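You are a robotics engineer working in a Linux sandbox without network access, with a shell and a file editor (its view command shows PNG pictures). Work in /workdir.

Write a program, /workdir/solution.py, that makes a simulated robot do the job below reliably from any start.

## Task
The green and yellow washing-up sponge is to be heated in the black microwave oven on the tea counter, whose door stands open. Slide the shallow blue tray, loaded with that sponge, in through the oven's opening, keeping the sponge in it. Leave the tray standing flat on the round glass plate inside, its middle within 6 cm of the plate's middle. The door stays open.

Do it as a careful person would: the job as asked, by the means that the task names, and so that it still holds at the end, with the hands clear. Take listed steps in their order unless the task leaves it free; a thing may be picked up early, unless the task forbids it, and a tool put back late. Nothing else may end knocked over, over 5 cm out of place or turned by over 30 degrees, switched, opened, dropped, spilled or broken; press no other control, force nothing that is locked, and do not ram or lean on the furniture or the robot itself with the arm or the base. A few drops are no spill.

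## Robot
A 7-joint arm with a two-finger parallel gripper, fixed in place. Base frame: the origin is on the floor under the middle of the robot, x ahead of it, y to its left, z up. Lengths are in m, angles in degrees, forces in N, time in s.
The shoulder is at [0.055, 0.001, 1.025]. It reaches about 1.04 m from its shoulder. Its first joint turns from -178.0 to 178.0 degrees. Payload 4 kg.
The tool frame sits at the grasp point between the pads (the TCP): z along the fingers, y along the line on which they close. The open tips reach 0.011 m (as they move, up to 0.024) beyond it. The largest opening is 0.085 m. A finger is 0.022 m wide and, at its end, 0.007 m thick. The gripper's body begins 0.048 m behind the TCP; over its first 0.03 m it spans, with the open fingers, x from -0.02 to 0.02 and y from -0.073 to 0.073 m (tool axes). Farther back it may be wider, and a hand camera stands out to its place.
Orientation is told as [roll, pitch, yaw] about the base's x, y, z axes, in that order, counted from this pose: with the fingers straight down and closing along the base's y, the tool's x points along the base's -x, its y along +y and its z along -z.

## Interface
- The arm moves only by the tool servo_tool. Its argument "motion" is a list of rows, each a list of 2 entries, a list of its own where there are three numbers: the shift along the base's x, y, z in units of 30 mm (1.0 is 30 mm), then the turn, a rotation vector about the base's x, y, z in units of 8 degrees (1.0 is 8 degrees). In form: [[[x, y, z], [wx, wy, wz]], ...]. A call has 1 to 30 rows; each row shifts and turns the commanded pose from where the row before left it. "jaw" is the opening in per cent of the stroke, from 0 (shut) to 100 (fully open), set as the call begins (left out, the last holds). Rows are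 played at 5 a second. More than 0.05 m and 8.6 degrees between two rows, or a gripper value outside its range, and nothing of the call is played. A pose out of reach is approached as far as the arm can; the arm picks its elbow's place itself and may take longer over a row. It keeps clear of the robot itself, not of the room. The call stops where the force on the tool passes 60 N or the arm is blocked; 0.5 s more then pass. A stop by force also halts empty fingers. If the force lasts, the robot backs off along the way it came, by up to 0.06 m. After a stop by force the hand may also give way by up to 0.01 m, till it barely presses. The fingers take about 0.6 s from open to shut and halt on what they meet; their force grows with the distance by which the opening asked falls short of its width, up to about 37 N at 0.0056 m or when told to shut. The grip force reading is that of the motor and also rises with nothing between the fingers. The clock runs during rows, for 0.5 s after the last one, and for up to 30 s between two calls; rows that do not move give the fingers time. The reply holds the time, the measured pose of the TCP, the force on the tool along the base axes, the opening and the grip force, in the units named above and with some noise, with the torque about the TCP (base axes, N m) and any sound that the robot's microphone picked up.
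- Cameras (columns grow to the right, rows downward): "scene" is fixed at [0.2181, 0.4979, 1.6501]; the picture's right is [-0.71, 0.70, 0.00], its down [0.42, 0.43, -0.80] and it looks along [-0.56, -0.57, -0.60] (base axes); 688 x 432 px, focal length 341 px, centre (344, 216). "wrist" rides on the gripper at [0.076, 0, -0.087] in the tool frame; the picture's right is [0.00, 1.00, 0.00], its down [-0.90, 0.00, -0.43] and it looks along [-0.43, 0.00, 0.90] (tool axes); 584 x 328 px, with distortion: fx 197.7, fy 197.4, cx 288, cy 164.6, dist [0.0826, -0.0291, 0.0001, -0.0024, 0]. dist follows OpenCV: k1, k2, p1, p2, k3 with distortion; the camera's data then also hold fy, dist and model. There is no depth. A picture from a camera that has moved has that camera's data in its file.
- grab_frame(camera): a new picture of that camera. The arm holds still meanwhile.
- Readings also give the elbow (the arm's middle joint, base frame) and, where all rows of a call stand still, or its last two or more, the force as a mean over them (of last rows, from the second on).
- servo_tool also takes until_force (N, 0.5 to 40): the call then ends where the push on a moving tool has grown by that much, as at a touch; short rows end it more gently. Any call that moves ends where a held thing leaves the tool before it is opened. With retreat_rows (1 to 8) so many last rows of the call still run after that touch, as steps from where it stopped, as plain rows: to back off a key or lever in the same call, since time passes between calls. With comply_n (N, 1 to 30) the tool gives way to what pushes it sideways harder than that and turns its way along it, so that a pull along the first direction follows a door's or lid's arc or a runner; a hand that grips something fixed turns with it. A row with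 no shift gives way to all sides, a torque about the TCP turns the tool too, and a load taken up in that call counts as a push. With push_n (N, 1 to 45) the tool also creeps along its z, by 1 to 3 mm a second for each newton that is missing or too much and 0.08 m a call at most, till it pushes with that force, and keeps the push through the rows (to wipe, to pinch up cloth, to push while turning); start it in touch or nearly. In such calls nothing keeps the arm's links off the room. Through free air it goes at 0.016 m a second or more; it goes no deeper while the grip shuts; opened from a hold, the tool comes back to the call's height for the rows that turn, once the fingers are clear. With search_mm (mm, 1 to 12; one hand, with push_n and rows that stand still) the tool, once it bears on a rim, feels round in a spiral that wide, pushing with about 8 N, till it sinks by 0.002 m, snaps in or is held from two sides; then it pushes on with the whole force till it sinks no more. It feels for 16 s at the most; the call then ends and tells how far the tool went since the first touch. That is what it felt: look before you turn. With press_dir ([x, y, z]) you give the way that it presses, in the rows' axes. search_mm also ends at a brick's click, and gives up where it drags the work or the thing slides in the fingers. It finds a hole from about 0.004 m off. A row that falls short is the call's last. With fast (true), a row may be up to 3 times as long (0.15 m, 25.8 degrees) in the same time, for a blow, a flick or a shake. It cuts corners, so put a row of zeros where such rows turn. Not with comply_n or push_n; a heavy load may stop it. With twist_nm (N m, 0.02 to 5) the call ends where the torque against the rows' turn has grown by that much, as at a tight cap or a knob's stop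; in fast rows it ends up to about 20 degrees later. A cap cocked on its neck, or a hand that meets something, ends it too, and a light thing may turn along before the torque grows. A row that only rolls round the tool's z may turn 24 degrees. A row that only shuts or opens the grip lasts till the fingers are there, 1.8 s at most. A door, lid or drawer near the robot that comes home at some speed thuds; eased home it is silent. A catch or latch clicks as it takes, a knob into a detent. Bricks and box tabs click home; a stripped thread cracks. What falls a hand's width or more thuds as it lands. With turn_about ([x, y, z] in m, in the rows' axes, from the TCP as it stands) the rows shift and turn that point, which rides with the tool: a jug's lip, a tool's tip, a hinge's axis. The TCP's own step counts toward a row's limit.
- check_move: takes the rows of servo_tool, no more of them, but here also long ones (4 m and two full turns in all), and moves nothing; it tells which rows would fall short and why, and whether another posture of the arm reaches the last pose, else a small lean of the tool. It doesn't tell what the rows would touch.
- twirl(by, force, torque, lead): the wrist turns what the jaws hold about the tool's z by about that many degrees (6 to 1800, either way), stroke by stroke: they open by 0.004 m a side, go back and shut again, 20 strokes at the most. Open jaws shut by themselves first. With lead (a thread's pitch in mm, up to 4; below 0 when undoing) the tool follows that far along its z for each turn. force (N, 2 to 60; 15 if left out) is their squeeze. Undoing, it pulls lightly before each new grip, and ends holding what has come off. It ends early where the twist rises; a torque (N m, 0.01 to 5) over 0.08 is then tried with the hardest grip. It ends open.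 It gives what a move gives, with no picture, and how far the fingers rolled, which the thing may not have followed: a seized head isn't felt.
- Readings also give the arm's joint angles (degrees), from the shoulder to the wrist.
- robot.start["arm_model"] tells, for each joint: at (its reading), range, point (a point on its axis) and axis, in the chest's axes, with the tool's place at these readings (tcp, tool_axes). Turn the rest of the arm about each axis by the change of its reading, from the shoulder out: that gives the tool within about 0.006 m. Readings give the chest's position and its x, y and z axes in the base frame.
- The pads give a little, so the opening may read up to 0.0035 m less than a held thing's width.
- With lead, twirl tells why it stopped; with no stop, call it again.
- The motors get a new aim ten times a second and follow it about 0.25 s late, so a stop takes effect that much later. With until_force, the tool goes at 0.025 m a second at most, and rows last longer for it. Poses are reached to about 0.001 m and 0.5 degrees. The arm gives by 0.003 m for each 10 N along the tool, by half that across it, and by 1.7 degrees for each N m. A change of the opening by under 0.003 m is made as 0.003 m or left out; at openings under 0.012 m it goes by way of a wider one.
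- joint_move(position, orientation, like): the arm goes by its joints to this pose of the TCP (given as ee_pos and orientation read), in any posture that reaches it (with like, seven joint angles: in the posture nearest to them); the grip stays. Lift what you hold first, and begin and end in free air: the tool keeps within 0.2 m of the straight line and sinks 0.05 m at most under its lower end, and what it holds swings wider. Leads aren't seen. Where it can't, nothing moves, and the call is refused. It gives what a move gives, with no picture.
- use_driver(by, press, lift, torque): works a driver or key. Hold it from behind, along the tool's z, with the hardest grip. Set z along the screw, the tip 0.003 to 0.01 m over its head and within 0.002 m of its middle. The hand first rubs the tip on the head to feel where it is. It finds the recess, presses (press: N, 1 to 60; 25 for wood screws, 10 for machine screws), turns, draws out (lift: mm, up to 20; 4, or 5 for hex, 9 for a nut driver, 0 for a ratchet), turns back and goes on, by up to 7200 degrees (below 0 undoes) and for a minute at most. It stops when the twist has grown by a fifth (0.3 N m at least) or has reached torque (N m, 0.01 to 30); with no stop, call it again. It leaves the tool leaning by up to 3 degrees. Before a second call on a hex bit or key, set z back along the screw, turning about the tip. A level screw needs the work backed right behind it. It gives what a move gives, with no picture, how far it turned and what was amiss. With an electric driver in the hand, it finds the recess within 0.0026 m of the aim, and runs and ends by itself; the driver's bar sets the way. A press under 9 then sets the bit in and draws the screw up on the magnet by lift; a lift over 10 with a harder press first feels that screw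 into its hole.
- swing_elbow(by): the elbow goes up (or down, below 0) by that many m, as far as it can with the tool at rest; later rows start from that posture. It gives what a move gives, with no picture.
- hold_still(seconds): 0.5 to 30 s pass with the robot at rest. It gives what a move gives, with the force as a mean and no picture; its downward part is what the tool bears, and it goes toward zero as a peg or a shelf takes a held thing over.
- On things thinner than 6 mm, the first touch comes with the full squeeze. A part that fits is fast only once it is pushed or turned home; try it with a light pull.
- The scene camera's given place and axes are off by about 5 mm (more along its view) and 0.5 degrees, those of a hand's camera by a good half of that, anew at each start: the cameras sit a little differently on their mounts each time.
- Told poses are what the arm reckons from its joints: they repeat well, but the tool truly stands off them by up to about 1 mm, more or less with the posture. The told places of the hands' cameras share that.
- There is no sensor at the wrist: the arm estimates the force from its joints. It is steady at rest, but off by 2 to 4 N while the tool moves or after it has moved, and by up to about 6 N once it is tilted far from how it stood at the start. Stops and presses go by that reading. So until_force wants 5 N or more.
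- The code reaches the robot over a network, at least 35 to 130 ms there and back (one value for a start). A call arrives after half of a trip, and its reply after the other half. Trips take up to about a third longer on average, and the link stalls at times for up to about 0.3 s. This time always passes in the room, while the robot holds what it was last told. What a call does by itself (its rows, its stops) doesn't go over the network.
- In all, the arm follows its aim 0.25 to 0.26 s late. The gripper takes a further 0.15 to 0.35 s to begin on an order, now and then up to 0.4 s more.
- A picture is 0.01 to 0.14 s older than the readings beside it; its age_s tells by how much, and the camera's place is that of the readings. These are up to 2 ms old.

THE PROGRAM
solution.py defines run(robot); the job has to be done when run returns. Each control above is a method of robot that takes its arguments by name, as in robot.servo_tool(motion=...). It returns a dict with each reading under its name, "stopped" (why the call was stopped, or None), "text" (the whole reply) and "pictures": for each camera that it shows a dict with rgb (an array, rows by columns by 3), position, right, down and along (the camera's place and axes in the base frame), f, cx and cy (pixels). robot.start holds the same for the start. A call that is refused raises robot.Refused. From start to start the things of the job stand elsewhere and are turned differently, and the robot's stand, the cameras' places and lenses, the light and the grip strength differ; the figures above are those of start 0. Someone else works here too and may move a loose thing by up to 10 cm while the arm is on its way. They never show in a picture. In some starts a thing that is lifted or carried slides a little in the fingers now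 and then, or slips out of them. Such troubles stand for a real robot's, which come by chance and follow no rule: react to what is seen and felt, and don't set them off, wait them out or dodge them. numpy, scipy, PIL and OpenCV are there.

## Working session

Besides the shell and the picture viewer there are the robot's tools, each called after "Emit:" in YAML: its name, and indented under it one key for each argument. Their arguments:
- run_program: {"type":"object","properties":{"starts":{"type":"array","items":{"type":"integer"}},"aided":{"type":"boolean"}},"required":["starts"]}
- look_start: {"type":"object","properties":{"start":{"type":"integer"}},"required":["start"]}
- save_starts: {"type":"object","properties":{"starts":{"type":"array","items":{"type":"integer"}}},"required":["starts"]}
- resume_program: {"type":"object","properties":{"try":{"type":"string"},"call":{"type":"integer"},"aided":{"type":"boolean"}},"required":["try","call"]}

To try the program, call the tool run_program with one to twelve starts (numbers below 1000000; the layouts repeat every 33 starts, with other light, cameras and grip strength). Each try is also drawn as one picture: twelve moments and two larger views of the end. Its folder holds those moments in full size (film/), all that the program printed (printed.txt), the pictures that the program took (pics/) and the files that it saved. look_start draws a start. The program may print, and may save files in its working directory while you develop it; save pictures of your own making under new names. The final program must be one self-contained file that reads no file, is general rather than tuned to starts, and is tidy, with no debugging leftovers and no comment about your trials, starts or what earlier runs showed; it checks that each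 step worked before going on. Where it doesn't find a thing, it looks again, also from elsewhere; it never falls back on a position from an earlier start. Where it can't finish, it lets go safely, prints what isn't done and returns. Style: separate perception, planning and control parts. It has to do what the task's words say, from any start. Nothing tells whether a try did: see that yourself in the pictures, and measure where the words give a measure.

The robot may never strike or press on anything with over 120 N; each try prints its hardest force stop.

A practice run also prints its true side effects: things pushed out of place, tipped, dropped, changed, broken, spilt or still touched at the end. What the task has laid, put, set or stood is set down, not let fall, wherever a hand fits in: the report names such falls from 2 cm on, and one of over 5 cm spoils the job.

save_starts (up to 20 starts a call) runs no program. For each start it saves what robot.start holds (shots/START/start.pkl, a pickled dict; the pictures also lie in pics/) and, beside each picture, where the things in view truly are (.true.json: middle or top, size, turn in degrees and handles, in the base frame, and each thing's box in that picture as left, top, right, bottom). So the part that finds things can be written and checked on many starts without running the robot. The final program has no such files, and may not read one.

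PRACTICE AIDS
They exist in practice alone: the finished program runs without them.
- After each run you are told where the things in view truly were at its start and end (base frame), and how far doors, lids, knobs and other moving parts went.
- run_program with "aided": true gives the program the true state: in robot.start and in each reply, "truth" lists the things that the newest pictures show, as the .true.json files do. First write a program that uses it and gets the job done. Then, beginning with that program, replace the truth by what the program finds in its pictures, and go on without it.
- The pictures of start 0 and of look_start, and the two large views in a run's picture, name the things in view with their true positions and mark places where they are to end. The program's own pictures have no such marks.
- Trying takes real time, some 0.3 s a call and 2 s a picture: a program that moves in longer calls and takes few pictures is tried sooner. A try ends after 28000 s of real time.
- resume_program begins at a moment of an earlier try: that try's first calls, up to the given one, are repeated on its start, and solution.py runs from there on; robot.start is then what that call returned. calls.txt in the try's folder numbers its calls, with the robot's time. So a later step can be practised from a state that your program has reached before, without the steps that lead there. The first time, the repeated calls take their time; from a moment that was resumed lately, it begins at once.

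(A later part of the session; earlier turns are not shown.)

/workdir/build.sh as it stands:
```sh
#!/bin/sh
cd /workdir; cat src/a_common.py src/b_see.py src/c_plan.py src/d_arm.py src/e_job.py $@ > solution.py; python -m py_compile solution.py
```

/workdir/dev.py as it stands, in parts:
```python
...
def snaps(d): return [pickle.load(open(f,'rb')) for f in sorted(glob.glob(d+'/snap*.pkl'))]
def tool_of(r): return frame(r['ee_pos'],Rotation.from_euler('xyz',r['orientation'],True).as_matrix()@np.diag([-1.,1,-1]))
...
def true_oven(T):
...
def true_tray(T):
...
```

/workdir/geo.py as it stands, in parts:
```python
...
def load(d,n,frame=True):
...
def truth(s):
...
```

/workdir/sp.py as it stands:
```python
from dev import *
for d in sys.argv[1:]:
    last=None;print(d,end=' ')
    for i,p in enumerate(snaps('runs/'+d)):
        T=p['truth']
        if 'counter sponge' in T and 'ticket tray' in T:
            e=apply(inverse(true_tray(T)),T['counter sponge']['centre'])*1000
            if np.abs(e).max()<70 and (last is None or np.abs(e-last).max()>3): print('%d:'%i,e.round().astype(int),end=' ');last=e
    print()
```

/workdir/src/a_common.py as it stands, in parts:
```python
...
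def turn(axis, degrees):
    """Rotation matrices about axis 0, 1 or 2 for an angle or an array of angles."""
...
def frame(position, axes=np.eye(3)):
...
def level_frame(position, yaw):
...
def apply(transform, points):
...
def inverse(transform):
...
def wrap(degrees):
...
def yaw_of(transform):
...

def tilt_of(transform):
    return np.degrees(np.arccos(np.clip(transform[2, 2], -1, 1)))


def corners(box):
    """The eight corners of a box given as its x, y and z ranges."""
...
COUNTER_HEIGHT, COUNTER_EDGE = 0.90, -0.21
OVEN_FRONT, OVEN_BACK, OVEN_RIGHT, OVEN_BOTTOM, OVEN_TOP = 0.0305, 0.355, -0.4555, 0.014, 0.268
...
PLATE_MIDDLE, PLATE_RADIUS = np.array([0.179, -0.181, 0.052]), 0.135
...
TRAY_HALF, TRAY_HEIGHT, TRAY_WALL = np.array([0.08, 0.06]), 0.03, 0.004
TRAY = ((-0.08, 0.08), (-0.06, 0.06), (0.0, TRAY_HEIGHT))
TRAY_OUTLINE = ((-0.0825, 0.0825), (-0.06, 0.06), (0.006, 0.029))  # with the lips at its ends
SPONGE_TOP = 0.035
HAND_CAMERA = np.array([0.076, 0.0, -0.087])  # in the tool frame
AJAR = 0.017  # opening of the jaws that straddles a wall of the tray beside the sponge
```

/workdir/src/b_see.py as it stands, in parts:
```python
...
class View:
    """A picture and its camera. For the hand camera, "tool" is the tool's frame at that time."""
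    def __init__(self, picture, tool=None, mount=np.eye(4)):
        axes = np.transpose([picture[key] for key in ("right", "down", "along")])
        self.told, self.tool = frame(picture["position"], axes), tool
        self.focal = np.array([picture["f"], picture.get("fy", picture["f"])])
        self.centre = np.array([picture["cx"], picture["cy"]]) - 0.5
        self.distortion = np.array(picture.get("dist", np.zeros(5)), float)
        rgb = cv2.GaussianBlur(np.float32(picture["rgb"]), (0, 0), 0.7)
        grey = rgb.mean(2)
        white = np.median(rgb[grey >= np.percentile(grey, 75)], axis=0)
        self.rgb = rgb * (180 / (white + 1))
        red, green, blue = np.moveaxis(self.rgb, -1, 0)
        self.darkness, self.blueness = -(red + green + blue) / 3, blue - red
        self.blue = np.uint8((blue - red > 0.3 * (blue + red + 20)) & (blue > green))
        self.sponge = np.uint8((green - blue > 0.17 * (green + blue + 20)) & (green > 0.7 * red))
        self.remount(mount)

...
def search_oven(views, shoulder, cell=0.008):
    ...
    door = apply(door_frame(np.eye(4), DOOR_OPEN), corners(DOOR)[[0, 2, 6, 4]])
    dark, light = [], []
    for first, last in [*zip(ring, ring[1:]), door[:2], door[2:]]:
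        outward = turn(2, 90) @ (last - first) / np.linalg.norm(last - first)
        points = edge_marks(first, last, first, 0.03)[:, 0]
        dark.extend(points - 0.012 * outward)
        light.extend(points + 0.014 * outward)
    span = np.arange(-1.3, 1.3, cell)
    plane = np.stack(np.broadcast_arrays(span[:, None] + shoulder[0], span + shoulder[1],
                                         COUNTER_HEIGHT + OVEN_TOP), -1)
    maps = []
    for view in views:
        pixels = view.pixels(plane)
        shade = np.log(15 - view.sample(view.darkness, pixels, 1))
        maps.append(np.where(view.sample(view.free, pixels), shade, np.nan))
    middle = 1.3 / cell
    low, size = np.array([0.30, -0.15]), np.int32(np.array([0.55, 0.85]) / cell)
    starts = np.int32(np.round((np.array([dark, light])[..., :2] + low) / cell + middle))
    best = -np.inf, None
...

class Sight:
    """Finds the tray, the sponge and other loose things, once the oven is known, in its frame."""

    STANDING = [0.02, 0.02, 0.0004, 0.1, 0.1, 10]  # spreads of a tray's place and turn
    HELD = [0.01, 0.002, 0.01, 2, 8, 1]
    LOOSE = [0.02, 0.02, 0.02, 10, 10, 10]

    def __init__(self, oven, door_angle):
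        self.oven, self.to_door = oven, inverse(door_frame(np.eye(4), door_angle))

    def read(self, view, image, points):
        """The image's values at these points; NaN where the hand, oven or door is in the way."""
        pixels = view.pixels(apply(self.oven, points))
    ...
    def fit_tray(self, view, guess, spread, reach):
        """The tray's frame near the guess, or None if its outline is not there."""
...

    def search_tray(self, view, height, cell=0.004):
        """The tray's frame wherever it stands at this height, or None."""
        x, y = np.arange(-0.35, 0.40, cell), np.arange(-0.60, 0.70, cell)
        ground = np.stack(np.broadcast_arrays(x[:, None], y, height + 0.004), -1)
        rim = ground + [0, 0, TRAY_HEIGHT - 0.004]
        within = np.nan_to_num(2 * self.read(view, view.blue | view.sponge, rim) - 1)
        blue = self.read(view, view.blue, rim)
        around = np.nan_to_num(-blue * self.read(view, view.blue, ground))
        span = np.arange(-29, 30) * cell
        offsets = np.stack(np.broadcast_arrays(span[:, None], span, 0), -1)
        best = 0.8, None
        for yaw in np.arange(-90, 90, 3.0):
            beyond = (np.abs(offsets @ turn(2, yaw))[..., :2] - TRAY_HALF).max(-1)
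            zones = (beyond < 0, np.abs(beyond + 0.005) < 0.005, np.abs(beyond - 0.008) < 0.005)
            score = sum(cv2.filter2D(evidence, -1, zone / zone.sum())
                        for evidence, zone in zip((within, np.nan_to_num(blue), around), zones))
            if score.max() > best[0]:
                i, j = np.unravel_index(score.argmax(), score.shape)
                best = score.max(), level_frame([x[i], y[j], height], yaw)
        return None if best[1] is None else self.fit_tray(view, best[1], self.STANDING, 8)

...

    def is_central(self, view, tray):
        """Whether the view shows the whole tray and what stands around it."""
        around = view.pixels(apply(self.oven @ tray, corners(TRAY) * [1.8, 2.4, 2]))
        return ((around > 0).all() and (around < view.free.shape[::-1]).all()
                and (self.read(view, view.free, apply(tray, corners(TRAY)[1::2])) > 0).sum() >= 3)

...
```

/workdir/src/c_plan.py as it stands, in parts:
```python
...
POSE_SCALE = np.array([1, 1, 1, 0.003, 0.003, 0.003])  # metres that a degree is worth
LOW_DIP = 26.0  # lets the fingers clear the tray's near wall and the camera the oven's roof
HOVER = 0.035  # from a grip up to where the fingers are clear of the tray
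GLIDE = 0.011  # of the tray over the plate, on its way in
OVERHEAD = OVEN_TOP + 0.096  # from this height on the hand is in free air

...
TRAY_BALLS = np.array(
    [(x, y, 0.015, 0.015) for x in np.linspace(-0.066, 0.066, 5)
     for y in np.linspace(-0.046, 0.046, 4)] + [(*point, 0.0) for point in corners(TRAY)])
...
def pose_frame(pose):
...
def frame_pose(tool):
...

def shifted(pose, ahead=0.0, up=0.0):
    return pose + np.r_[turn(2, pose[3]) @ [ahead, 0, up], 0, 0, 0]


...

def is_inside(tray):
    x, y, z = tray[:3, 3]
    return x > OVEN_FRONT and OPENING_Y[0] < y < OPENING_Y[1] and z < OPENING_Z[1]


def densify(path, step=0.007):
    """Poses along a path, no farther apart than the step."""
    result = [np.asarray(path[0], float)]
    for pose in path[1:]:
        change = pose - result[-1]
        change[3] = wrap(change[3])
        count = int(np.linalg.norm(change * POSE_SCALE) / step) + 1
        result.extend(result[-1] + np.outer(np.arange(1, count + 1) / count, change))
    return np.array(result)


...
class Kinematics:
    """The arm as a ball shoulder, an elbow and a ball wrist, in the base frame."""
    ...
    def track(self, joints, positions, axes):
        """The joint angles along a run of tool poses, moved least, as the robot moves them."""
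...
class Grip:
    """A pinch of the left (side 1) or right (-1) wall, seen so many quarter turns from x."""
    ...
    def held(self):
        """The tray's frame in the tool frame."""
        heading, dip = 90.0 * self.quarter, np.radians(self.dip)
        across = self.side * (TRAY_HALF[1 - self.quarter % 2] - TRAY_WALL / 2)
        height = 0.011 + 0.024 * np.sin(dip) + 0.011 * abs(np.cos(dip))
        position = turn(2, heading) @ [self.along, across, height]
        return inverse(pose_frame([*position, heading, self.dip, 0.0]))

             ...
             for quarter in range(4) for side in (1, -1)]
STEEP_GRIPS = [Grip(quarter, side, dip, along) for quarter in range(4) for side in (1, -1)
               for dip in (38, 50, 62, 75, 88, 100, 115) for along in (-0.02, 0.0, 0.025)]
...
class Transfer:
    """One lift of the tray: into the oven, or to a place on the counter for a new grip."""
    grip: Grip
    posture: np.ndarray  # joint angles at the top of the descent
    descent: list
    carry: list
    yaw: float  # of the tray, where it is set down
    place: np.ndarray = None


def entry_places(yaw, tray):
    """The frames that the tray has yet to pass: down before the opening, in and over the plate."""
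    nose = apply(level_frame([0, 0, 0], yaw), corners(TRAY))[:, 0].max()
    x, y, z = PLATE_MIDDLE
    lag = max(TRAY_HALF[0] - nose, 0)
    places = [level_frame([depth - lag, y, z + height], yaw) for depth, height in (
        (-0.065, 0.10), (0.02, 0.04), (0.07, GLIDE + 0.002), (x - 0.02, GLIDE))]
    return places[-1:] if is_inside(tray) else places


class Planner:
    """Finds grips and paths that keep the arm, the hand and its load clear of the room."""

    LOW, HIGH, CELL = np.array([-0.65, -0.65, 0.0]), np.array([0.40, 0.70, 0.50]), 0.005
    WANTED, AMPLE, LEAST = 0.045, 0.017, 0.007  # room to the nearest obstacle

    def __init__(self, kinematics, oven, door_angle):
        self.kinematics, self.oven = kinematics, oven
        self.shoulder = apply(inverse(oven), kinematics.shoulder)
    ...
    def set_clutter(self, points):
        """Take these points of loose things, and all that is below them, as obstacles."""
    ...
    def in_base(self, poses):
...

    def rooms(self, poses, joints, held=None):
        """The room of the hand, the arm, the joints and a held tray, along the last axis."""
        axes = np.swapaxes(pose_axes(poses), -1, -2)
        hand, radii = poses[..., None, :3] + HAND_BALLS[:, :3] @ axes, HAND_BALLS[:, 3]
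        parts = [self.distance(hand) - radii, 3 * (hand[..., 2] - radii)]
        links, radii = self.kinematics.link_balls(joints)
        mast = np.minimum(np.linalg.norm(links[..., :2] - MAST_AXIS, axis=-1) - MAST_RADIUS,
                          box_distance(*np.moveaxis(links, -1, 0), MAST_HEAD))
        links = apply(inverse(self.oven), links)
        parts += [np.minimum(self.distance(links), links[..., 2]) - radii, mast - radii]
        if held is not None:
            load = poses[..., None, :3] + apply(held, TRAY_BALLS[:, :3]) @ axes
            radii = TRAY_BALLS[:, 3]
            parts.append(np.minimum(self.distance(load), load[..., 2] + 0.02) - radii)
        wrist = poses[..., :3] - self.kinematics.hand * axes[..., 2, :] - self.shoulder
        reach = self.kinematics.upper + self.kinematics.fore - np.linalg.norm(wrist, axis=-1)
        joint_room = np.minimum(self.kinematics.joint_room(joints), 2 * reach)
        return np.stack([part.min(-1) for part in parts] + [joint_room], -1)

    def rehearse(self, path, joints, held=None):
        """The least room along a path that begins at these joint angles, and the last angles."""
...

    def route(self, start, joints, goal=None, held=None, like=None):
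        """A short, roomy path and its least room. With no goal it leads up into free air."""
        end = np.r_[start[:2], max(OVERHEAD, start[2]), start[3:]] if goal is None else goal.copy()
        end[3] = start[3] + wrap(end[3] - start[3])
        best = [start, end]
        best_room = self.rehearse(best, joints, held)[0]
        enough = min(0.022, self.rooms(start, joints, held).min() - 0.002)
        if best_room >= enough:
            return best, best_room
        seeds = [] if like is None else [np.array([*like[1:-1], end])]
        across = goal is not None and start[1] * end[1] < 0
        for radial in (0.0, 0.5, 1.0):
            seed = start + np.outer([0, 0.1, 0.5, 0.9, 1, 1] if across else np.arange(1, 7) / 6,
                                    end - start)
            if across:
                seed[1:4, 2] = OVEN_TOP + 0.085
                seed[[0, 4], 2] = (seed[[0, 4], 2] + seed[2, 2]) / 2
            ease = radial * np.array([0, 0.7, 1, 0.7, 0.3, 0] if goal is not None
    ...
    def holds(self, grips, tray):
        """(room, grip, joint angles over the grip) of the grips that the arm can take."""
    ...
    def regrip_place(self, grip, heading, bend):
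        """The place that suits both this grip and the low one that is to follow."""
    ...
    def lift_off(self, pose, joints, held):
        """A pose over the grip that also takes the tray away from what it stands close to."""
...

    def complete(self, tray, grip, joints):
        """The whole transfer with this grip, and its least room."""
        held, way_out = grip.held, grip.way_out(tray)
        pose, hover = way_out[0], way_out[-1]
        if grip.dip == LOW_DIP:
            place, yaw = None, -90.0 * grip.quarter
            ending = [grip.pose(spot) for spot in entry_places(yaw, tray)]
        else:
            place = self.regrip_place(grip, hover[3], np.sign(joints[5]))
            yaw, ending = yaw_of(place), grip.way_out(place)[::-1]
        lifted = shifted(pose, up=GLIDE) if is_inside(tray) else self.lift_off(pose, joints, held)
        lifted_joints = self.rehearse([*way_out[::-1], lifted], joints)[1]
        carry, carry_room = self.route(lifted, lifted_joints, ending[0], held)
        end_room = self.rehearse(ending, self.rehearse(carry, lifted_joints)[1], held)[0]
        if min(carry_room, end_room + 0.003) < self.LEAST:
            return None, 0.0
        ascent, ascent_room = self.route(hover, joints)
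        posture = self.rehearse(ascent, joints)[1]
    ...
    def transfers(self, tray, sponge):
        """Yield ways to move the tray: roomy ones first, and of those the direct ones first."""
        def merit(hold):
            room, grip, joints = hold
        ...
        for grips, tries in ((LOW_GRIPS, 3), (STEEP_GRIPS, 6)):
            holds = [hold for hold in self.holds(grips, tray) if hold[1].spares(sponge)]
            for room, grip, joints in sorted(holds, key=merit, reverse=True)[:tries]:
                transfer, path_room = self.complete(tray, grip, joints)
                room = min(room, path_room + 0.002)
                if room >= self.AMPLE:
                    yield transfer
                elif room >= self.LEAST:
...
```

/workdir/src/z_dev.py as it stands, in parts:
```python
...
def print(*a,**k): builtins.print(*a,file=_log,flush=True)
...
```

```bash
cd /workdir && cat > q7.py <<'E'
from dev import *
p=snaps('runs/008_start1')[13]
for k,v in p['truth'].items():
    if 'micro' in k or 'turn' in k or 'plate' in k or 'mug' in k: print(v)
print(list(p['truth']))
E
python q7.py; python sp.py 007_start{1,10,24,29,27,8,7}; cat t3.py; cat p9.py; cat geo.py | head -30
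```

```text
{'name': 'microwave plate', 'top': [0.486, -0.615, 0.952], 'size': [0.197, 0.197], 'yaw': -140.0}
{'name': 'microwave power dial', 'centre': [0.192, -0.612, 1.094], 'handles': [[0.192, -0.612, 1.094]], 'moves': 'turns', 'axis': [0.65, -0.76, 0.0], 'pivot': [0.201, -0.622, 1.094], 'now': 180.0, 'shut_open': [0.0, 180.0]}
{'name': 'microwave timer dial', 'centre': [0.192, -0.612, 0.997], 'handles': [[0.192, -0.612, 0.997]], 'moves': 'turns', 'axis': [0.65, -0.76, 0.0], 'pivot': [0.201, -0.622, 0.997], 'now': -0.0, 'shut_open': [0.0, 300.0]}
{'name': 'microwave door', 'centre': [0.407, -0.221, 1.041], 'handles': [[0.379, -0.069, 1.041]], 'moves': 'turns', 'axis': [0.0, 0.0, -1.0], 'pivot': [0.507, -0.362, 1.035], 'now': 100.0, 'shut_open': [0.0, 100.0]}
{'name': 'mug', 'centre': [0.639, -0.098, 0.947], 'size': [0.116, 0.078, 0.095], 'yaw': -140.0, 'tilt': 0, 'foot_top_z': [0.9, 0.995], 'handles': [[0.598, -0.132, 0.955]]}
{'name': 'microwave turntable', 'centre': [0.486, -0.615, 0.948], 'moves': 'turns', 'axis': [0.0, 0.0, 1.0], 'pivot': [0.486, -0.615, 0.94], 'now': 0.0, 'shut_open': [0.0, 90.0]}
['ticket tray', 'microwave plate', 'microwave power dial', 'microwave timer dial', 'microwave door', 'counter sponge', 'mug', 'lid', 'teaspoon', 'water bottle', 'microwave turntable']
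007_start1 3: [ 0  0 20] 9: [-1  3 20] 
007_start10 0: [ 0  0 20] 18: [-1  3 20] 
007_start24 0: [ 0  0 20] 
007_start29 2: [ 0  0 20] 
007_start27 3: [ 0  0 20] 
007_start8 0: [ 0  0 20] 
007_start7 0: [ 0  0 20] 
import time,pickle,sys
exec(open('src/a_common.py').read()+open('src/c_plan.py').read())
from geo import truth,oven_truth
np.set_printoptions(precision=3)
for s in map(int,sys.argv[1:]):
    T=truth(s);o,yaw=oven_truth(T);oven=level_frame(o+[0,0,.9],yaw)
    d=pickle.load(open(f'shots/{s}/start.pkl','rb'));K=Kinematics(d)
    t0=time.time();P=Planner(K,oven,100)
    tray=inverse(oven)@level_frame(np.array(T['ticket tray']['centre'])-[0,0,.015],yaw)
    m=tray[:3,3]+[.02,.169,0]
    pts=[m+[.039*np.cos(a),.039*np.sin(a),z] for a in np.arange(0,6.3,.1) for z in np.arange(0,.096,.005)]+[m+[0,y,z] for y in np.arange(-.077,0,.005) for z in np.arange(0.02,.09,.005)]
    P.set_clutter(np.array(pts));t1=time.time()
    print(s,tray[:3,3],P.shoulder)
    for room,grip,q in sorted(P.holds(LOW_GRIPS+STEEP_GRIPS,tray),key=lambda h:-h[0])[:10]:
        g=grip.pose(tray);held=inverse(pose_frame(g))@tray;pl=P.regrip_place(grip,np.sign(q[5]))
        path,r=P.route(shifted(g,up=HOVER),q,shifted(grip.pose(pl),up=HOVER),held)
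        po=densify(path);Q=K.track(q,*P.in_base(po))
        print('  %.3f'%room,*vars(grip).values(),q.round(),P.rooms(shifted(g,up=HOVER),q),'carry',P.rooms(po,Q,held).min(0),'tilt %.0f'%max(tilt_of(pose_frame(p)@held) for p in po),round(yaw_of(pl)))
from dev import *
from geo import truth
for s in (1,5,10,32):
    D=pickle.load(open(f'shots/{s}/start.pkl','rb'));K=Kinematics(D);P=Planner(K,true_oven(truth(s)),100)
    for g in LOW_GRIPS[:4]:
        pl=entry_places(-90*g.quarter,np.eye(4));t=pl[-1].copy();t[2,3]=.052
        for path,held in (([g.pose(p) for p in pl],g.held),(g.way_out(t),None)):
            q,_=P.postures(np.array(path[:1]),-1);poses=densify(path);Q=K.track(q[0],*P.in_base(poses));print(P.rooms(poses,Q,held).min(0).round(3),end=' ')
        print(s,g.quarter,g.side)
from base import *
import json
class Cam:
    def __init__(s,p,o=None,yaw=0):
        s.rgb=p['rgb'];s.c=np.array(p['position'],float);s.R=np.array([p['right'],p['down'],p['along']],float)
        if o is not None: s.c=rz(-yaw)@(s.c-o);s.R=s.R@rz(yaw)
        s.K=np.array([[p['f'],0,p['cx']],[0,p.get('fy',p['f']),p['cy']],[0,0,1.]]);s.d=np.array(p.get('dist',np.zeros(5)),float)
    def ray(s,uv):
        n=cv2.undistortPoints(np.array(uv,float).reshape(-1,1,2),s.K,s.d).reshape(-1,2)
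        r=np.c_[n,np.ones(len(n))]@s.R;return r/np.linalg.norm(r,axis=1)[:,None]
    def proj(s,P):
        q=(np.array(P,float)-s.c)@s.R.T;z=np.maximum(q[...,2],1e-3);x=q[...,0]/z;y=q[...,1]/z;r=np.minimum(x*x+y*y,3.2);k1,k2,p1,p2,_=s.d
        g=1+k1*r+k2*r*r
        return np.stack([(x*g+2*p1*x*y+p2*(r+2*x*x))*s.K[0,0]+s.K[0,2],(y*g+p1*(r+2*y*y)+2*p2*x*y)*s.K[1,1]+s.K[1,2]],-1)
def tri(obs):
    A=np.zeros((3,3));b=np.zeros(3)
    for c,uv in obs:
        r=c.ray(uv)[0];M=np.eye(3)-np.outer(r,r);A+=M;b+=M@c.c
    p=np.linalg.solve(A,b);return p,np.array([np.linalg.norm(c.proj(p)-uv) for c,uv in obs]).round(1)
def load(d,n,frame=True):
    p=pickle.load(open(f'{d}/snap{n:02d}.pkl','rb'));c=Cam(p,*oven_truth(p['truth'])) if frame else Cam(p);c.p=p;return c
def truth(s):
    T={}
    for c in ('scene','wrist'):
        for t in json.load(open(f'shots/{s}/pics/000_{c}.true.json'))['things']: T.setdefault(t['name'],t)
    return T
def ortho(c,org,ax,ay,ra,rb,res=.001,grid=.05):
    a=np.arange(ra[0],ra[1],res*np.sign(ra[1]-ra[0]));b=np.arange(rb[0],rb[1],res*np.sign(rb[1]-rb[0]))
    P=np.array(org)+a[None,:,None]*np.array(ax)+b[:,None,None]*np.array(ay)
    uv=c.proj(P).astype(np.float32);im=cv2.remap(np.ascontiguousarray(c.rgb),uv[...,0],uv[...,1],cv2.INTER_CUBIC)
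```

```bash
cd /workdir && mkdir -p old && cp -r src old/src_008 && cat > ed1.py <<'E'
import re
def sub(f,a,b):
    s=open('src/'+f).read();assert s.count(a)==1,(f,a,s.count(a));open('src/'+f,'w').write(s.replace(a,b))
def between(f,a,b,new):
    s=open('src/'+f).read();i=s.index(a);j=s.index(b,i) if b else len(s);open('src/'+f,'w').write(s[:i]+new+s[j:])
E
cat > e1.py <<'E'
from ed1 import *
sub('a_common.py','''def tilt_of(transform):
    return np.degrees(np.arccos(np.clip(transform[2, 2], -1, 1)))
''','''def level_grid(x, y, z):
    """The points at one height for all pairs of these x and y."""
    return np.stack(np.broadcast_arrays(x[:, None], y, z), -1)
''')
sub('a_common.py','SPONGE_TOP = 0.035\n','SPONGE_HALF, SPONGE_TOP = np.array([0.0475, 0.0325]), 0.035\n')
sub('b_see.py','''        self.sponge = np.uint8((green - blue > 0.17 * (green + blue + 20)) & (green > 0.7 * red))''',
'''        self.green = np.uint8((green - blue > 0.12 * (green + blue + 20)) & (green > red))''')
sub('b_see.py','''    plane = np.stack(np.broadcast_arrays(span[:, None] + shoulder[0], span + shoulder[1],
                                         COUNTER_HEIGHT + OVEN_TOP), -1)
''','''    plane = level_grid(span + shoulder[0], span + shoulder[1], COUNTER_HEIGHT + OVEN_TOP)
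''')
sub('b_see.py','''class Sight:
''','''def match_rectangle(grid, half, bands):
    """The level frame of the rectangle that fits best on a grid of points, and its score.

    A band is a map of evidence on the grid, and from where to where beyond the rim it counts.
    """
    cell = grid[0, 1, 1] - grid[0, 0, 1]
    reach = int(np.linalg.norm(half + 0.015) / cell)
    span = cell * np.arange(-reach, reach + 1)
    best = None, -np.inf
    for yaw in np.arange(-90, 90, 3.0):
        beyond = (np.abs(level_grid(span, span, 0) @ turn(2, yaw))[..., :2] - half).max(-1)
        score = np.zeros(grid.shape[:2])
        for evidence, first, last in bands:
            zone = (first < beyond) & (beyond < last)
            score += cv2.filter2D(np.nan_to_num(evidence), -1, zone / zone.sum(),
                                  borderType=cv2.BORDER_CONSTANT)
        if score.max() > best[1]:
            best = level_frame(grid.reshape(-1, 3)[score.argmax()], yaw), score.max()
    return best


class Sight:
''')
between('b_see.py','    HELD = [','    def __init__(self, oven, door_angle)','    HELD = [0.003, 0.002, 0.03, 1.5, 12, 0.5]\n\n')
between('b_see.py','    def search_tray(','    def is_central','''    def search_tray(self, view, height):
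        """The tray's frame wherever it stands at this height, or None."""
        grid = level_grid(np.arange(-0.35, 0.40, 0.004), np.arange(-0.60, 0.70, 0.004), height)
        rim, foot = grid + [0, 0, TRAY_HEIGHT], grid + [0, 0, 0.004]
        blue = self.read(view, view.blue, rim)
        guess, score = match_rectangle(grid, TRAY_HALF, [
            (2 * self.read(view, view.blue | view.green, rim) - 1, -1, 0), (blue, -0.01, 0),
            (-blue * self.read(view, view.blue, foot), 0.003, 0.013)])
        return self.fit_tray(view, guess, self.STANDING, 8) if score > 0.8 else None

    def find_tray(self, view):
        """The frame of the tray, on the counter or on the plate, or None."""
        trays = (self.search_tray(view, height) for height in (0.0, PLATE_MIDDLE[2]))
        return next((tray for tray in trays if tray is not None), None)

    def find_sponge(self, view, tray):
        """The frame of the sponge's green top in the tray's frame, or None if it is not there."""
        span = np.arange(-0.08, 0.08, 0.002)
        grid = level_grid(span, span, SPONGE_TOP)
        evidence = 2 * self.read(view, view.green, apply(tray, grid)) - 1
        sponge, score = match_rectangle(grid, SPONGE_HALF, [(evidence, -1, 0)])
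        within = (np.abs(sponge[:2, 3]) < TRAY_HALF - SPONGE_HALF + 0.015).all()
        return sponge if score > 0.1 and within else None

''')
E
python e1.py; cat >> dev.py <<'E'
def tilt_of(t): return np.degrees(np.arccos(np.clip(t[2,2],-1,1)))
E
cat > q8.py <<'E'
from dev import *
F=pickle.load(open('fits.pkl','rb'));E=[]
for d in sorted(F):
    o,a,m=F[d];sg=Sight(o,a)
    for i,p in enumerate(snaps(d)):
        r=p['reading'];T=p['truth']
        if p['cam']!='wrist' or i<4 or r['gripper_width']<0.01 or 'ticket tray' not in T: continue
        v=View(p,tool_of(r),m);tt=inverse(o)@true_tray(T)
        tray=sg.fit_tray(v,tt,Sight.STANDING,8)
        if tray is None: continue
        s=sg.find_sponge(v,tray);e=apply(inverse(o@tray),T['counter sponge']['centre'])
        span = np.arange(-0.08, 0.08, 0.002);grid = level_grid(span, span, SPONGE_TOP)
        sc=match_rectangle(grid,SPONGE_HALF,[(2*sg.read(v,v.green,apply(tray,grid))-1,-1,0)])[1]
        pts=apply(tray,level_grid(span[25:55],span[30:50],0)+[*e[:2],SPONGE_TOP])
        col=np.array([np.nanmedian(sg.read(v,v.rgb[...,k],pts)) for k in range(3)])
        dist=np.linalg.norm(apply(inverse(o),v.camera[:3,3])-tray[:3,3])
        err=None if s is None else ((s[:2,3]-e[:2])*1000).round(1)
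        if s is not None: E.append([*err,sc,(col[1]-col[2])/(col[1]+col[2]+20),col[1]/col[0]])
        if s is None or np.abs(err).max()>3.5 or sc<0.3: print(d[5:],i,'dist %.2f score %.2f'%(dist,sc),err,s is not None and round(yaw_of(s)),col.round())
E=np.array(E);print(len(E),E.mean(0),E.std(0),E.min(0))
E
python q8.py 2>&1 | grep -v Warn
```

```text
  col=np.array([np.nanmedian(sg.read(v,v.rgb[...,k],pts)) for k in range(3)])
007_start1 5 dist 0.26 score 0.18 [-2.4  2.7] 0 [30. 64. 35.]
007_start1 13 dist 0.34 score 0.96 [-5.5  2.4] -3 [ 95. 122.  59.]
007_start10 4 dist 0.50 score 0.01 None False [nan nan nan]
007_start10 21 dist 0.35 score 0.97 [-4.1 -1.1] 0 [ 91. 116.  53.]
007_start12 5 dist 0.27 score 0.18 [11.8 17.1] -90 [39. 74. 41.]
007_start12 13 dist 0.34 score 0.97 [-4.6  0.8] 3 [ 97. 120.  58.]
007_start23 5 dist 0.26 score 0.15 [10.3 16.7] -90 [43. 81. 45.]
007_start23 12 dist 0.25 score 0.95 [-3.8  2.1] 0 [111. 132.  70.]
007_start23 13 dist 0.34 score 0.96 [-5.7  1.7] 0 [115. 133.  74.]
007_start24 4 dist 0.49 score 0.01 None False [nan nan nan]
007_start24 13 dist 0.26 score 0.16 [-2.7  1.6] -6 [ 55. 100.  52.]
007_start29 4 dist 0.49 score 0.79 [-3.7 -0.5] -3 [35. 78. 44.]
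007_start29 13 dist 0.26 score 0.16 [12.1 17. ] -90 [42. 78. 39.]
007_start29 21 dist 0.34 score 0.97 [-6.7 -0.6] 0 [ 91. 118.  61.]
007_start3 5 dist 0.26 score 0.16 [13.2 15.6] -90 [30. 66. 38.]
007_start3 13 dist 0.34 score 0.96 [-5.8 -0.5] 0 [100. 123.  65.]
007_start32 5 dist 0.26 score 0.14 [ 9.9 18.6] -90 [36. 71. 40.]
007_start32 6 dist 0.20 score 0.52 [-4.3  4.1] 0 [36. 73. 42.]
007_start32 12 dist 0.24 score 0.97 [-4.2  1.3] 0 [ 96. 120.  57.]
007_start32 13 dist 0.34 score 0.98 [-7.8  3.4] 0 [100. 124.  63.]
007_start5 4 dist 0.49 score 0.81 [-5.1 -3.9] 0 [46. 92. 50.]
007_start5 6 dist 0.18 score 0.92 [-3.8  0. ] 0 [40. 75. 42.]
007_start5 13 dist 0.25 score 0.12 [13.3 17. ] -90 [48. 81. 39.]
007_start5 21 dist 0.33 score 0.96 [-4.6  2.2] 3 [109. 125.  64.]
007_start7 13 dist 0.26 score 0.15 [-1.7 -1.3] 0 [52. 98. 49.]
008_start1 14 dist 0.50 score 0.01 None False [nan nan nan]
008_start1 15 dist 0.49 score 0.23 [11.9 19. ] -87 [ 58. 103.  54.]
008_start1 19 dist 0.49 score 0.26 [-1.4  2. ] -15 [ 63. 106.  54.]
008_start1 20 dist 0.62 score 0.63 [2.1 3.7] -18 [ 67. 108.  59.]
008_start2 15 dist 0.49 score 0.75 [-0.6  3.7] 0 [ 57. 104.  55.]
008_start2 16 dist 0.49 score 0.23 [-0.1  3.2] 0 [ 62. 106.  58.]
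008_start2 17 dist 0.48 score 0.25 [-0.8  4. ] 0 [ 61. 108.  57.]
008_start2 26 dist 0.51 score 0.92 [2.1 3.6] 0 [ 57. 103.  54.]
008_start2 34 dist 0.49 score 0.34 [-1.6  5.2] -6 [ 57. 101.  52.]
008_start2 35 dist 0.50 score 0.89 [-0.3  5.1] 0 [ 57. 102.  54.]
008_start2 36 dist 0.50 score 0.16 [-1.2  3.7] -3 [ 60. 100.  55.]
116 [-0.8603  2.0302  0.6715  0.267   1.7922] [3.6605 4.2673 0.2403 0.0359 0.3063] [-7.8    -3.9     0.118   0.1927  1.0887]
```

```bash
cd /workdir && cat > e2.py <<'E'
from ed1 import *
sub('b_see.py','(green > red))','(green > 0.9 * red))')
f='c_plan.py'
sub(f,'LOW_DIP = 26.0','LOW_DIP = 29.0')
sub(f,'HOVER = 0.035 ','HOVER = 0.038 ')
sub(f,'GLIDE = 0.011  # of the tray over the plate, on its way in\n','')
between(f,'def shifted(','def is_inside','''def shifted(pose, ahead=0.0, left=0.0, up=0.0):
    return pose + np.r_[turn(2, pose[3]) @ [ahead, left, up], 0, 0, 0]


def finger_depth(dip):
    """How far the shut fingers reach below the TCP."""
    return FINGER_TIP * np.sin(np.radians(dip)) + FINGER_HALF * abs(np.cos(np.radians(dip)))


def holding(place, held):
    """The unrolled pose that brings a tray to the place; "held" is its frame in the tool's."""
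    pose = frame_pose(place @ inverse(held)) * [1, 1, 1, 1, 1, 0]
    points = apply(pose_frame(pose) @ held, corners(TRAY))
    pose[:3] += place[:3, 3] - [*points.mean(0)[:2], points[:, 2].min()]
    return pose


''')
sub(f,'LOW_DIP = 29.0','FINGER_TIP, FINGER_HALF = 0.024, 0.011  # beyond the TCP, and to either side of it\nLOW_DIP = 29.0')
between(f,'''        heading, dip = 90.0 * self.quarter''','STEEP_GRIPS = ','''        heading = 90.0 * self.quarter
        across = self.side * (TRAY_HALF[1 - self.quarter % 2] - TRAY_WALL / 2)
        position = turn(2, heading) @ [self.along, across, 0.008 + finger_depth(self.dip)]
        return inverse(pose_frame([*position, heading, self.dip, 0.0]))

    def pose(self, tray):
        return holding(tray, self.held)

    def spares(self, sponge):
        """Whether the inner finger passes by the sponge, given as its frame in the tray's."""
        top = level_grid(*(np.linspace(-half, half, 20) for half in SPONGE_HALF), 0)
        points = apply(self.held @ sponge, top)
        return not np.any((np.abs(points[..., 1]) < 0.018) & (np.linalg.norm(points, axis=2) < 0.03))

    def sweep(self, tray):
        """Poses that take the shut fingers in over the wall and push the sponge away from it."""
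        steps = ((-0.006, HOVER), (-0.006, 0.0235), (0.011, 0.0235), (0.012, 0.019), (0.016, 0.019),
                 (0.011, HOVER), (0, HOVER))
        return [shifted(self.pose(tray), 0, -self.side * inward, up) for inward, up in steps]

    def way_out(self, tray, pose=None):
        """Poses from the grip, or from this pose, till the hand is clear of tray and oven."""
        grip = self.pose(tray)
        path = [grip if pose is None else pose]
        steps = ((0, 0, 0), (0, HOVER, 0))
        if is_inside(tray):  # a flatter hand lifts the fingers and keeps the camera low
            steps = ((0, 0, 0), (0, 0.012, 5), (0.015, 0.024, 12), (0.08, 0.028, 12),
                     (0.115, 0.04, 5))
        for back, up, flatter in steps:
            step = shifted(path[0], -back, 0.003 * self.side)
            step[2], step[4] = max(step[2], grip[2] + up), min(step[4], self.dip - flatter)
            path.append(step)
        return path


LOW_GRIPS = [Grip(quarter, side, LOW_DIP, 0.052 - TRAY_HALF[quarter % 2])
             for quarter in range(4) for side in (1, -1)]
''')
between(f,'def entry_places','class Planner','''def entry_places(yaw):
    """The tray's frames before the opening, in it, over the plate's edge and on the plate."""
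    nose = apply(level_frame([0, 0, 0], yaw), corners(TRAY))[:, 0].max()
    x, y, z = PLATE_MIDDLE
    lag = max(TRAY_HALF[0] - nose - 0.005, 0)
    return [level_frame([depth - lag, y, z + height], yaw)
            for depth, height in ((-0.065, 0.10), (0.02, 0.045), (0.075, 0.025), (x - 0.022, 0))]


def push_path(tray):
    """Poses that put the fingertips behind a tray on the plate and push it to the middle."""
    x, y, _ = PLATE_MIDDLE - tray[:3, 3]
    quarter = round((np.degrees(np.arctan2(y, abs(x))) - yaw_of(tray)) / 90)
    heading = wrap(yaw_of(tray) + 90 * quarter)
    first = shifted(np.array([*tray[:3, 3], heading, LOW_DIP, 0]), -TRAY_HALF[quarter % 2] - 0.027,
                    up=finger_depth(LOW_DIP) + 0.004)
    last = first + [x - 0.015, y, 0, 0, 0, 0]
    return [shifted(first, -0.015, up=HOVER), shifted(first, -0.015), first, last]


''')
sub(f,'''            radii = TRAY_BALLS[:, 3]
''','''            radii = TRAY_BALLS[:, 3]
            load[..., 2] -= np.clip((load[..., 2] - 0.1) / 4, 0, 0.02)  # it may sink in the fingers
''')
between(f,'    def complete(','        def merit','''    def descent(self, pose, joints):
        """A posture in free air, the path down to this pose and these joint angles, its room."""
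        ascent, room = self.route(pose, joints)
        return self.rehearse(ascent, joints)[1], ascent[::-1], room

    def complete(self, tray, grip, joints):
        """The whole transfer with this grip, and its least room."""
        held, way_out = grip.held, grip.way_out(tray)
        pose, hover = way_out[0], way_out[-1]
        if grip.dip == LOW_DIP:
            places = entry_places(-90.0 * grip.quarter)
        else:
            place = self.regrip_place(grip, hover[3], np.sign(joints[5]))
            places = [frame([0, 0, HOVER]) @ place, place]
        ending = [grip.pose(place) for place in places]
        lifted = self.lift_off(pose, joints, held)
        lifted_joints = self.rehearse([*way_out[::-1], lifted], joints)[1]
        carry, carry_room = self.route(lifted, lifted_joints, ending[0], held)
        end_room = self.rehearse([*ending[:-1], shifted(ending[-1], up=0.008)],
                                 self.rehearse(carry, lifted_joints)[1], held)[0]
        if min(carry_room, end_room + 0.003) < self.LEAST:
            return None, 0.0
        posture, descent, descent_room = self.descent(hover, joints)
        return Transfer(grip, posture, descent, carry, places), min(carry_room, descent_room)

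    def transfers(self, tray):
        """Yield ways to move the tray: roomy ones first, and of those the direct ones first."""
''')
sub(f,'''            holds = [hold for hold in self.holds(grips, tray) if hold[1].spares(sponge)]
            for room, grip, joints in sorted(holds, key=merit, reverse=True)[:tries]:''','''            holds = sorted(self.holds(grips, tray), key=merit, reverse=True)
            for room, grip, joints in holds[:tries]:''')
sub(f,'''    yaw: float  # of the tray, where it is set down
    place: np.ndarray = None
''','''    places: list  # the tray's frames from the end of the carry to where it is set down
''')
sub(f,', held=None, like=None):',', held=None):')
sub(f,'seeds = [] if like is None else [np.array([*like[1:-1], end])]','seeds = []')
E
python e2.py; cat > t4.py <<'E'
from dev import *
from geo import truth
np.set_printoptions(precision=0)
def setup(s,move=(0,0,0)):
    T=truth(s);oven=true_oven(T)
    K=Kinematics(pickle.load(open(f'shots/{s}/start.pkl','rb')));P=Planner(K,oven,100)
    tray=inverse(oven)@true_tray(T)
    m=tray[:3,3]+[.02,.169,0]
    pts=[m+[.039*np.cos(a),.039*np.sin(a),z] for a in np.arange(0,6.3,.1) for z in np.arange(0,.096,.005)]+[m+[0,y,z] for y in np.arange(-.077,0,.005) for z in np.arange(0.02,.09,.005)]
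    P.set_clutter(np.array(pts));return K,P,tray
def along(K,P,path,q,held=None):
    po=densify(path);Q=K.track(q,*P.in_base(po));return np.minimum(P.rooms(po,Q,held).min(0)*1000,99).round().astype(int),Q[-1]
if __name__=='__main__':
  for s in map(int,sys.argv[1:]):
    K,P,tray=setup(s)
    while True:
        t0=time.time();t=next(P.transfers(tray),None)
        if t is None: print(s,'NONE');break
        g=t.grip;a,q=along(K,P,t.descent+g.way_out(tray)[::-1]+t.carry[:1],t.posture);b,q=along(K,P,t.carry,q,g.held)
        e=[g.pose(p) for p in t.places];c,q=along(K,P,e[:-1]+[shifted(e[-1],up=.009)],q,g.held);w=g.way_out(t.places[-1]);d,q=along(K,P,[shifted(e[-1],up=.009)]+w,q)
        r=P.route(w[-1],q)[1];tray=t.places[-1]
        print(s,g.quarter,g.side,g.dip,'desc',a.min(),'carry',b,'end',c,'out',d,'rise %.0f'%(r*1000),'%.0fs'%(time.time()-t0),end=' ')
        if is_inside(tray):
            pp=push_path(level_frame([.075,-.181,.052],0));print('push',along(K,P,[w[-1]]+pp,q)[0]);break
        print('place %.2f %.2f %.0f'%(*tray[:2,3],yaw_of(tray)))
E
(python t4.py $(seq 0 16) > o1.txt 2>&1 &  python t4.py $(seq 17 32) > o2.txt 2>&1; wait); cat o1.txt o2.txt
```

```text
Still running in the background as job /tmp/bash_jobs.1000/15bf1992b1ae (pid 2891).
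```

```bash
cd /workdir; wc -l o1.txt o2.txt; head -c 2500 o1.txt; echo; tail -n 3 o1.txt o2.txt; ps aux | grep t4.py | head -3 | cut -c1-150
```

```text
   482 o1.txt
  2553 o2.txt
  3035 total
0 0 1 62 desc 30 carry [29 99 89 62 27 48] end [99 57 99 99 29 99] out [96 30 99 99 99] rise 61 10s place -0.09 -0.23 0
0 0 1 38 desc 31 carry [75 99 99 99 41 57] end [72 58 99 99 29 49] out [72 31 99 99 46] rise 44 2s place -0.09 -0.23 0
0 0 1 38 desc 31 carry [75 99 99 99 41 57] end [72 58 99 99 29 49] out [72 31 99 99 46] rise 46 2s place -0.09 -0.23 0
0 0 1 38 desc 31 carry [75 99 99 99 41 57] end [72 58 99 99 29 49] out [72 31 99 99 46] rise 43 2s place -0.09 -0.23 0
0 0 1 38 desc 31 carry [75 99 99 99 41 57] end [72 58 99 99 29 49] out [72 31 99 99 46] rise 54 2s place -0.09 -0.23 0
0 0 1 38 desc 31 carry [75 99 99 99 41 57] end [72 58 99 99 29 49] out [72 31 99 99 46] rise 52 2s place -0.09 -0.23 0
0 0 1 38 desc 31 carry [75 99 99 99 41 57] end [72 58 99 99 29 49] out [72 31 99 99 46] rise 44 2s place -0.09 -0.23 0
0 0 1 38 desc 31 carry [75 99 99 99 41 57] end [72 58 99 99 29 49] out [72 31 99 99 46] rise 48 2s place -0.09 -0.23 0
0 0 1 38 desc 31 carry [75 99 99 99 41 57] end [72 58 99 99 29 49] out [72 31 99 99 46] rise 43 2s place -0.09 -0.23 0
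0 0 1 38 desc 31 carry [75 99 99 99 41 57] end [72 58 99 99 29 49] out [72 31 99 99 46] rise 51 2s place -0.09 -0.23 0
0 0 1 38 desc 31 carry [75 99 99 99 41 57] end [72 58 99 99 29 49] out [72 31 99 99 46] rise 51 2s place -0.09 -0.23 0
0 0 1 38 desc 31 carry [75 99 99 99 41 57] end [72 58 99 99 29 49] out [72 31 99 99 46] rise 42 2s place -0.09 -0.23 0
0 0 1 38 desc 31 carry [75 99 99 99 41 57] end [72 58 99 99 29 49] out [72 31 99 99 46] rise 53 2s place -0.09 -0.23 0
0 0 1 38 desc 31 carry [75 99 99 99 41 57] end [72 58 99 99 29 49] out [72 31 99 99 46] rise 49 2s place -0.09 -0.23 0
0 0 1 38 desc 31 carry [75 99 99 99 41 57] end [72 58 99 99 29 49] out [72 31 99 99 46] rise 48 2s place -0.09 -0.23 0
0 0 1 38 desc 31 carry [75 99 99 99 41 57] end [72 58 99 99 29 49] out [72 31 99 99 46] rise 43 2s place -0.09 -0.23 0
0 0 1 38 desc 31 carry [75 99 99 99 41 57] end [72 58 99 99 29 49] out [72 31 99 99 46] rise 46 2s place -0.09 -0.23 0
0 0 1 38 desc 31 carry [75 99 99 99 41 57] end [72 58 99 99 29 49] out [72 31 99 99 46] rise 45 2s place -0.09 -0.23 0
0 0 1 38 desc 31 carry [75 99 99 99 41 57] end [72 58 99 99 29 49] out [72 31 99 99 46] rise 50 2s place -0.09 -0.23 0
0 0 1 38 desc 31 carry [75 99 99 99 41 57] end [72 58 99 99 29 49] out [72 31 99 99 46] rise 50 2s place -0.09 -0.23 0
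0 0 1 38 desc 31 carry [75 99 99 99 41 57] end [72 58 99 99 29 49] out [72 31 99 99 46] rise 51 2s place -0.09 -0.23 0

==> o1.txt <==
0 0 1 38 desc 31 carry [75 99 99 99 41 57] end [72 58 99 99 29 49] out [72 31 99 99 46] rise 46 2s place -0.09 -0.23 0
0 0 1 38 desc 31 carry [75 99 99 99 41 57] end [72 58 99 99 29 49] out [72 31 99 99 46] rise 47 2s place -0.09 -0.23 0
0 0 1 38 desc 31 carry 
==> o2.txt <==
17 0 -1 38 desc 31 carry [75 99 99 99 37 79] end [72 58 99 99 29 72] out [71 31 99 99 70] rise 42 0s place -0.11 -0.14 20
17 0 -1 38 desc 31 carry [75 99 99 99 37 79] end [72 58 99 99 29 72] out [71 31 99 99 70] rise 42 0s place -0.11 -0.14 20
agent     3229  0.0  0.0   4320  2660 ?        S    22:13   0:00 grep t4.py
```

```bash
cd /workdir; kill -- -$(cat /tmp/bash_jobs.1000/15bf1992b1ae/pid); cat > e3.py <<'E'
from ed1 import *
f='c_plan.py'
sub(f,'''    """The tray's frames before the opening, in it, over the plate's edge and on the plate."""''','''    """The tray's frames: before and in the opening, over and on the plate's edge, at its middle."""''')
sub(f,'''    return [level_frame([depth - lag, y, z + height], yaw)
            for depth, height in ((-0.065, 0.10), (0.02, 0.045), (0.075, 0.025), (x - 0.022, 0))]''','''    return [level_frame([depth - lag, y, z + height], yaw) for depth, height in (
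        (-0.065, 0.10), (0.02, 0.045), (0.072, 0.025), (0.078, 0), (x - 0.022, 0))]''')
sub(f,'''[*ending[:-1], shifted(ending[-1], up=0.008)]''','[shifted(pose, up=0.008) for pose in ending]')
sub(f,'''                if room >= self.AMPLE:
''','''                if room >= (self.LEAST if is_before_oven(tray) else self.AMPLE):
''')
sub(f,'''def densify(''','''def is_before_oven(tray):
    return OVEN_RIGHT < tray[1, 3] < 0 and not is_inside(tray)


def densify(''')
E
python e3.py; sed -i 's/while True:/for _ in range(3):/' t4.py; (timeout 550 python t4.py $(seq 0 16) > o1.txt 2>&1 &  timeout 550 python t4.py $(seq 17 32) > o2.txt 2>&1; wait); cat o1.txt o2.txt | sed 's/  */ /g'
```

```text
0 0 1 29.0 desc 29 carry [29 99 72 29 26 40] end [ 7 99 49 41 0 46] out [ 7 99 46 99 73] rise 31 6s push [ 6 99 68 99 44]
1 0 1 29.0 desc 30 carry [28 99 93 20 25 34] end [ 7 99 62 83 0 34] out [ 7 99 59 99 57] rise 31 3s push [ 6 99 76 99 26]
2 0 1 29.0 desc 30 carry [33 99 84 20 34 45] end [ 7 99 36 56 0 55] out [ 7 99 2 99 33] rise 31 2s push [ 6 99 54 99 52]
3 0 1 29.0 desc 24 carry [27 99 24 36 33 52] end [ 7 99 70 99 0 52] out [ 7 99 67 99 32] rise 31 2s push [ 6 99 84 99 51]
4 0 1 29.0 desc 29 carry [30 99 61 35 31 48] end [ 7 99 54 44 0 48] out [ 7 99 36 99 75] rise 31 2s push [ 6 99 71 99 45]
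5 1 1 88 desc 13 carry [19 99 46 30 16 13] end [76 46 99 80 16 20] out [76 19 99 78 19] rise 19 20s place -0.07 -0.14 10
5 0 1 29.0 desc 21 carry [31 44 29 19 16 20] end [ 7 99 60 21 0 86] out [ 7 99 57 87 86] rise 31 5s push [ 6 99 75 55 84]
6 0 1 29.0 desc 30 carry [31 99 70 34 33 44] end [ 7 99 48 38 0 44] out [ 7 99 45 99 68] rise 31 2s push [ 6 99 67 99 23]
7 0 1 62 desc 30 carry [29 99 92 32 31 38] end [99 57 99 61 29 85] out [99 30 99 60 81] rise 42 11s place -0.11 -0.23 10
7 0 -1 29.0 desc 30 carry [99 99 99 22 49 50] end [ 7 99 99 22 0 60] out [ 7 99 99 99 82] rise 39 2s push [ 6 99 99 39 29]
8 0 1 62 desc 25 carry [24 99 75 49 17 32] end [99 57 99 99 29 99] out [99 30 99 99 99] rise 61 4s place -0.09 -0.26 10
8 0 -1 29.0 desc 30 carry [72 99 99 49 31 38] end [ 7 99 99 50 0 54] out [ 7 99 99 99 83] rise 38 2s push [ 6 99 99 99 42]
9 0 1 29.0 desc 29 carry [31 99 73 20 31 45] end [ 7 99 61 47 0 50] out [ 7 99 58 99 78] rise 31 2s push [ 6 99 75 99 40]
10 1 1 75 desc 14 carry [31 99 48 45 23 24] end [99 52 99 59 29 97] out [99 25 99 57 97] rise 26 13s place -0.11 -0.20 0
10 0 1 29.0 desc 23 carry [52 99 99 20 26 41] end [ 7 99 60 56 0 85] out [ 7 99 56 99 85] rise 31 5s push [ 6 99 74 99 83]
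11 0 1 29.0 desc 30 carry [24 99 94 37 25 51] end [ 7 99 49 48 0 51] out [ 7 99 46 99 74] rise 31 2s push [ 6 99 68 99 23]
12 0 1 29.0 desc 27 carry [27 99 30 99 29 33] end [ 7 99 72 99 0 83] out [ 7 99 69 99 83] rise 31 3s push [ 6 99 91 99 92]
13 0 1 29.0 desc 29 carry [23 99 64 30 25 44] end [ 7 99 50 39 0 44] out [ 7 99 47 99 70] rise 31 6s push [ 6 99 68 99 37]
14 0 1 29.0 desc 30 carry [25 99 88 35 25 65] end [ 7 99 50 75 0 65] out [ 7 99 47 99 90] rise 31 2s push [ 6 99 68 99 64]
15 0 1 29.0 desc 29 carry [19 99 99 18 25 46] end [ 7 99 50 21 0 51] out [ 7 99 47 99 78] rise 31 3s push [ 6 99 68 99 34]
16 0 1 29.0 desc 29 carry [23 99 88 43 23 56] end [ 7 99 52 84 0 82] out [ 7 99 48 99 90] rise 31 2s push [ 6 99 69 99 52]
17 0 1 29.0 desc 24 carry [27 99 24 37 33 36] end [ 7 99 69 99 0 36] out [ 7 99 66 99 33] rise 31 2s push [ 6 99 83 99 31]
18 0 1 29.0 desc 30 carry [32 99 61 34 33 45] end [ 7 99 50 44 0 45] out [ 7 99 47 99 72] rise 31 2s push [ 6 99 68 99 34]
19 0 1 29.0 desc 30 carry [30 99 70 47 26 50] end [ 7 99 53 90 0 85] out [ 7 99 49 99 93] rise 31 2s push [ 6 99 70 99 47]
20 0 1 29.0 desc 30 carry [24 99 91 35 26 62] end [ 7 99 49 73 0 62] out [ 7 99 46 99 92] rise 31 2s push [ 6 99 67 99 56]
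21 0 1 29.0 desc 30 carry [31 99 69 34 31 46] end [ 7 99 48 42 0 46] out [ 7 99 45 99 73] rise 31 2s push [ 6 99 67 99 30]
22 0 1 29.0 desc 30 carry [32 99 82 20 32 43] end [ 7 99 58 53 0 43] out [ 7 99 55 99 70] rise 31 2s push [ 6 99 73 99 35]
23 0 1 29.0 desc 26 carry [26 99 31 40 33 53] end [ 7 99 48 76 0 7] out [ 7 99 45 99 0] rise 13 2s push [ 6 99 67 99 -3]
24 1 1 75 desc 25 carry [50 99 60 29 19 21] end [93 52 99 79 29 79] out [90 25 99 77 78] rise 40 3s place -0.11 -0.26 40
24 0 -1 29.0 desc 20 carry [54 99 99 16 41 35] end [ 7 99 99 37 0 51] out [ 7 99 99 99 70] rise 38 5s push [ 6 99 99 99 59]
25 0 1 29.0 desc 30 carry [27 99 99 37 22 73] end [ 7 99 48 98 0 78] out [ 7 99 45 99 86] rise 31 2s push [ 6 99 67 99 73]
26 0 1 29.0 desc 30 carry [32 99 57 21 32 46] end [ 7 99 62 77 0 47] out [ 7 99 58 99 75] rise 31 2s push [ 6 99 76 99 41]
27 0 1 62 desc 27 carry [27 99 80 36 29 29] end [99 57 99 73 29 94] out [99 30 99 71 89] rise 25 10s place -0.11 -0.29 30
27 0 -1 29.0 desc 30 carry [55 99 99 19 40 37] end [ 7 99 99 17 0 42] out [ 7 99 99 76 68] rise 35 2s push [ 6 99 99 14 30]
28 0 1 29.0 desc 30 carry [32 99 71 36 33 63] end [ 7 99 54 69 0 64] out [ 7 99 51 99 92] rise 31 2s push [ 6 99 71 99 68]
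29 1 1 88 desc 19 carry [35 99 53 99 16 19] end [82 46 99 99 29 90] out [82 19 99 99 91] rise 43 8s place -0.11 -0.20 0
29 0 1 29.0 desc 30 carry [52 99 99 99 56 64] end [ 7 99 57 99 0 87] out [ 7 99 53 99 87] rise 31 1s push [ 6 99 72 99 77]
30 0 1 29.0 desc 29 carry [30 99 54 46 32 53] end [ 7 99 53 83 0 86] out [ 7 99 49 99 94] rise 31 3s push [ 6 99 70 99 45]
31 0 1 29.0 desc 25 carry [25 99 41 31 33 52] end [ 7 99 62 48 0 51] out [ 7 99 59 99 41] rise 31 2s push [ 6 99 76 99 30]
32 0 1 29.0 desc 25 carry [25 99 33 48 32 43] end [ 7 99 49 95 0 20] out [ 7 99 46 99 9] rise 27 2s push [ 6 99 68 99 9]
```

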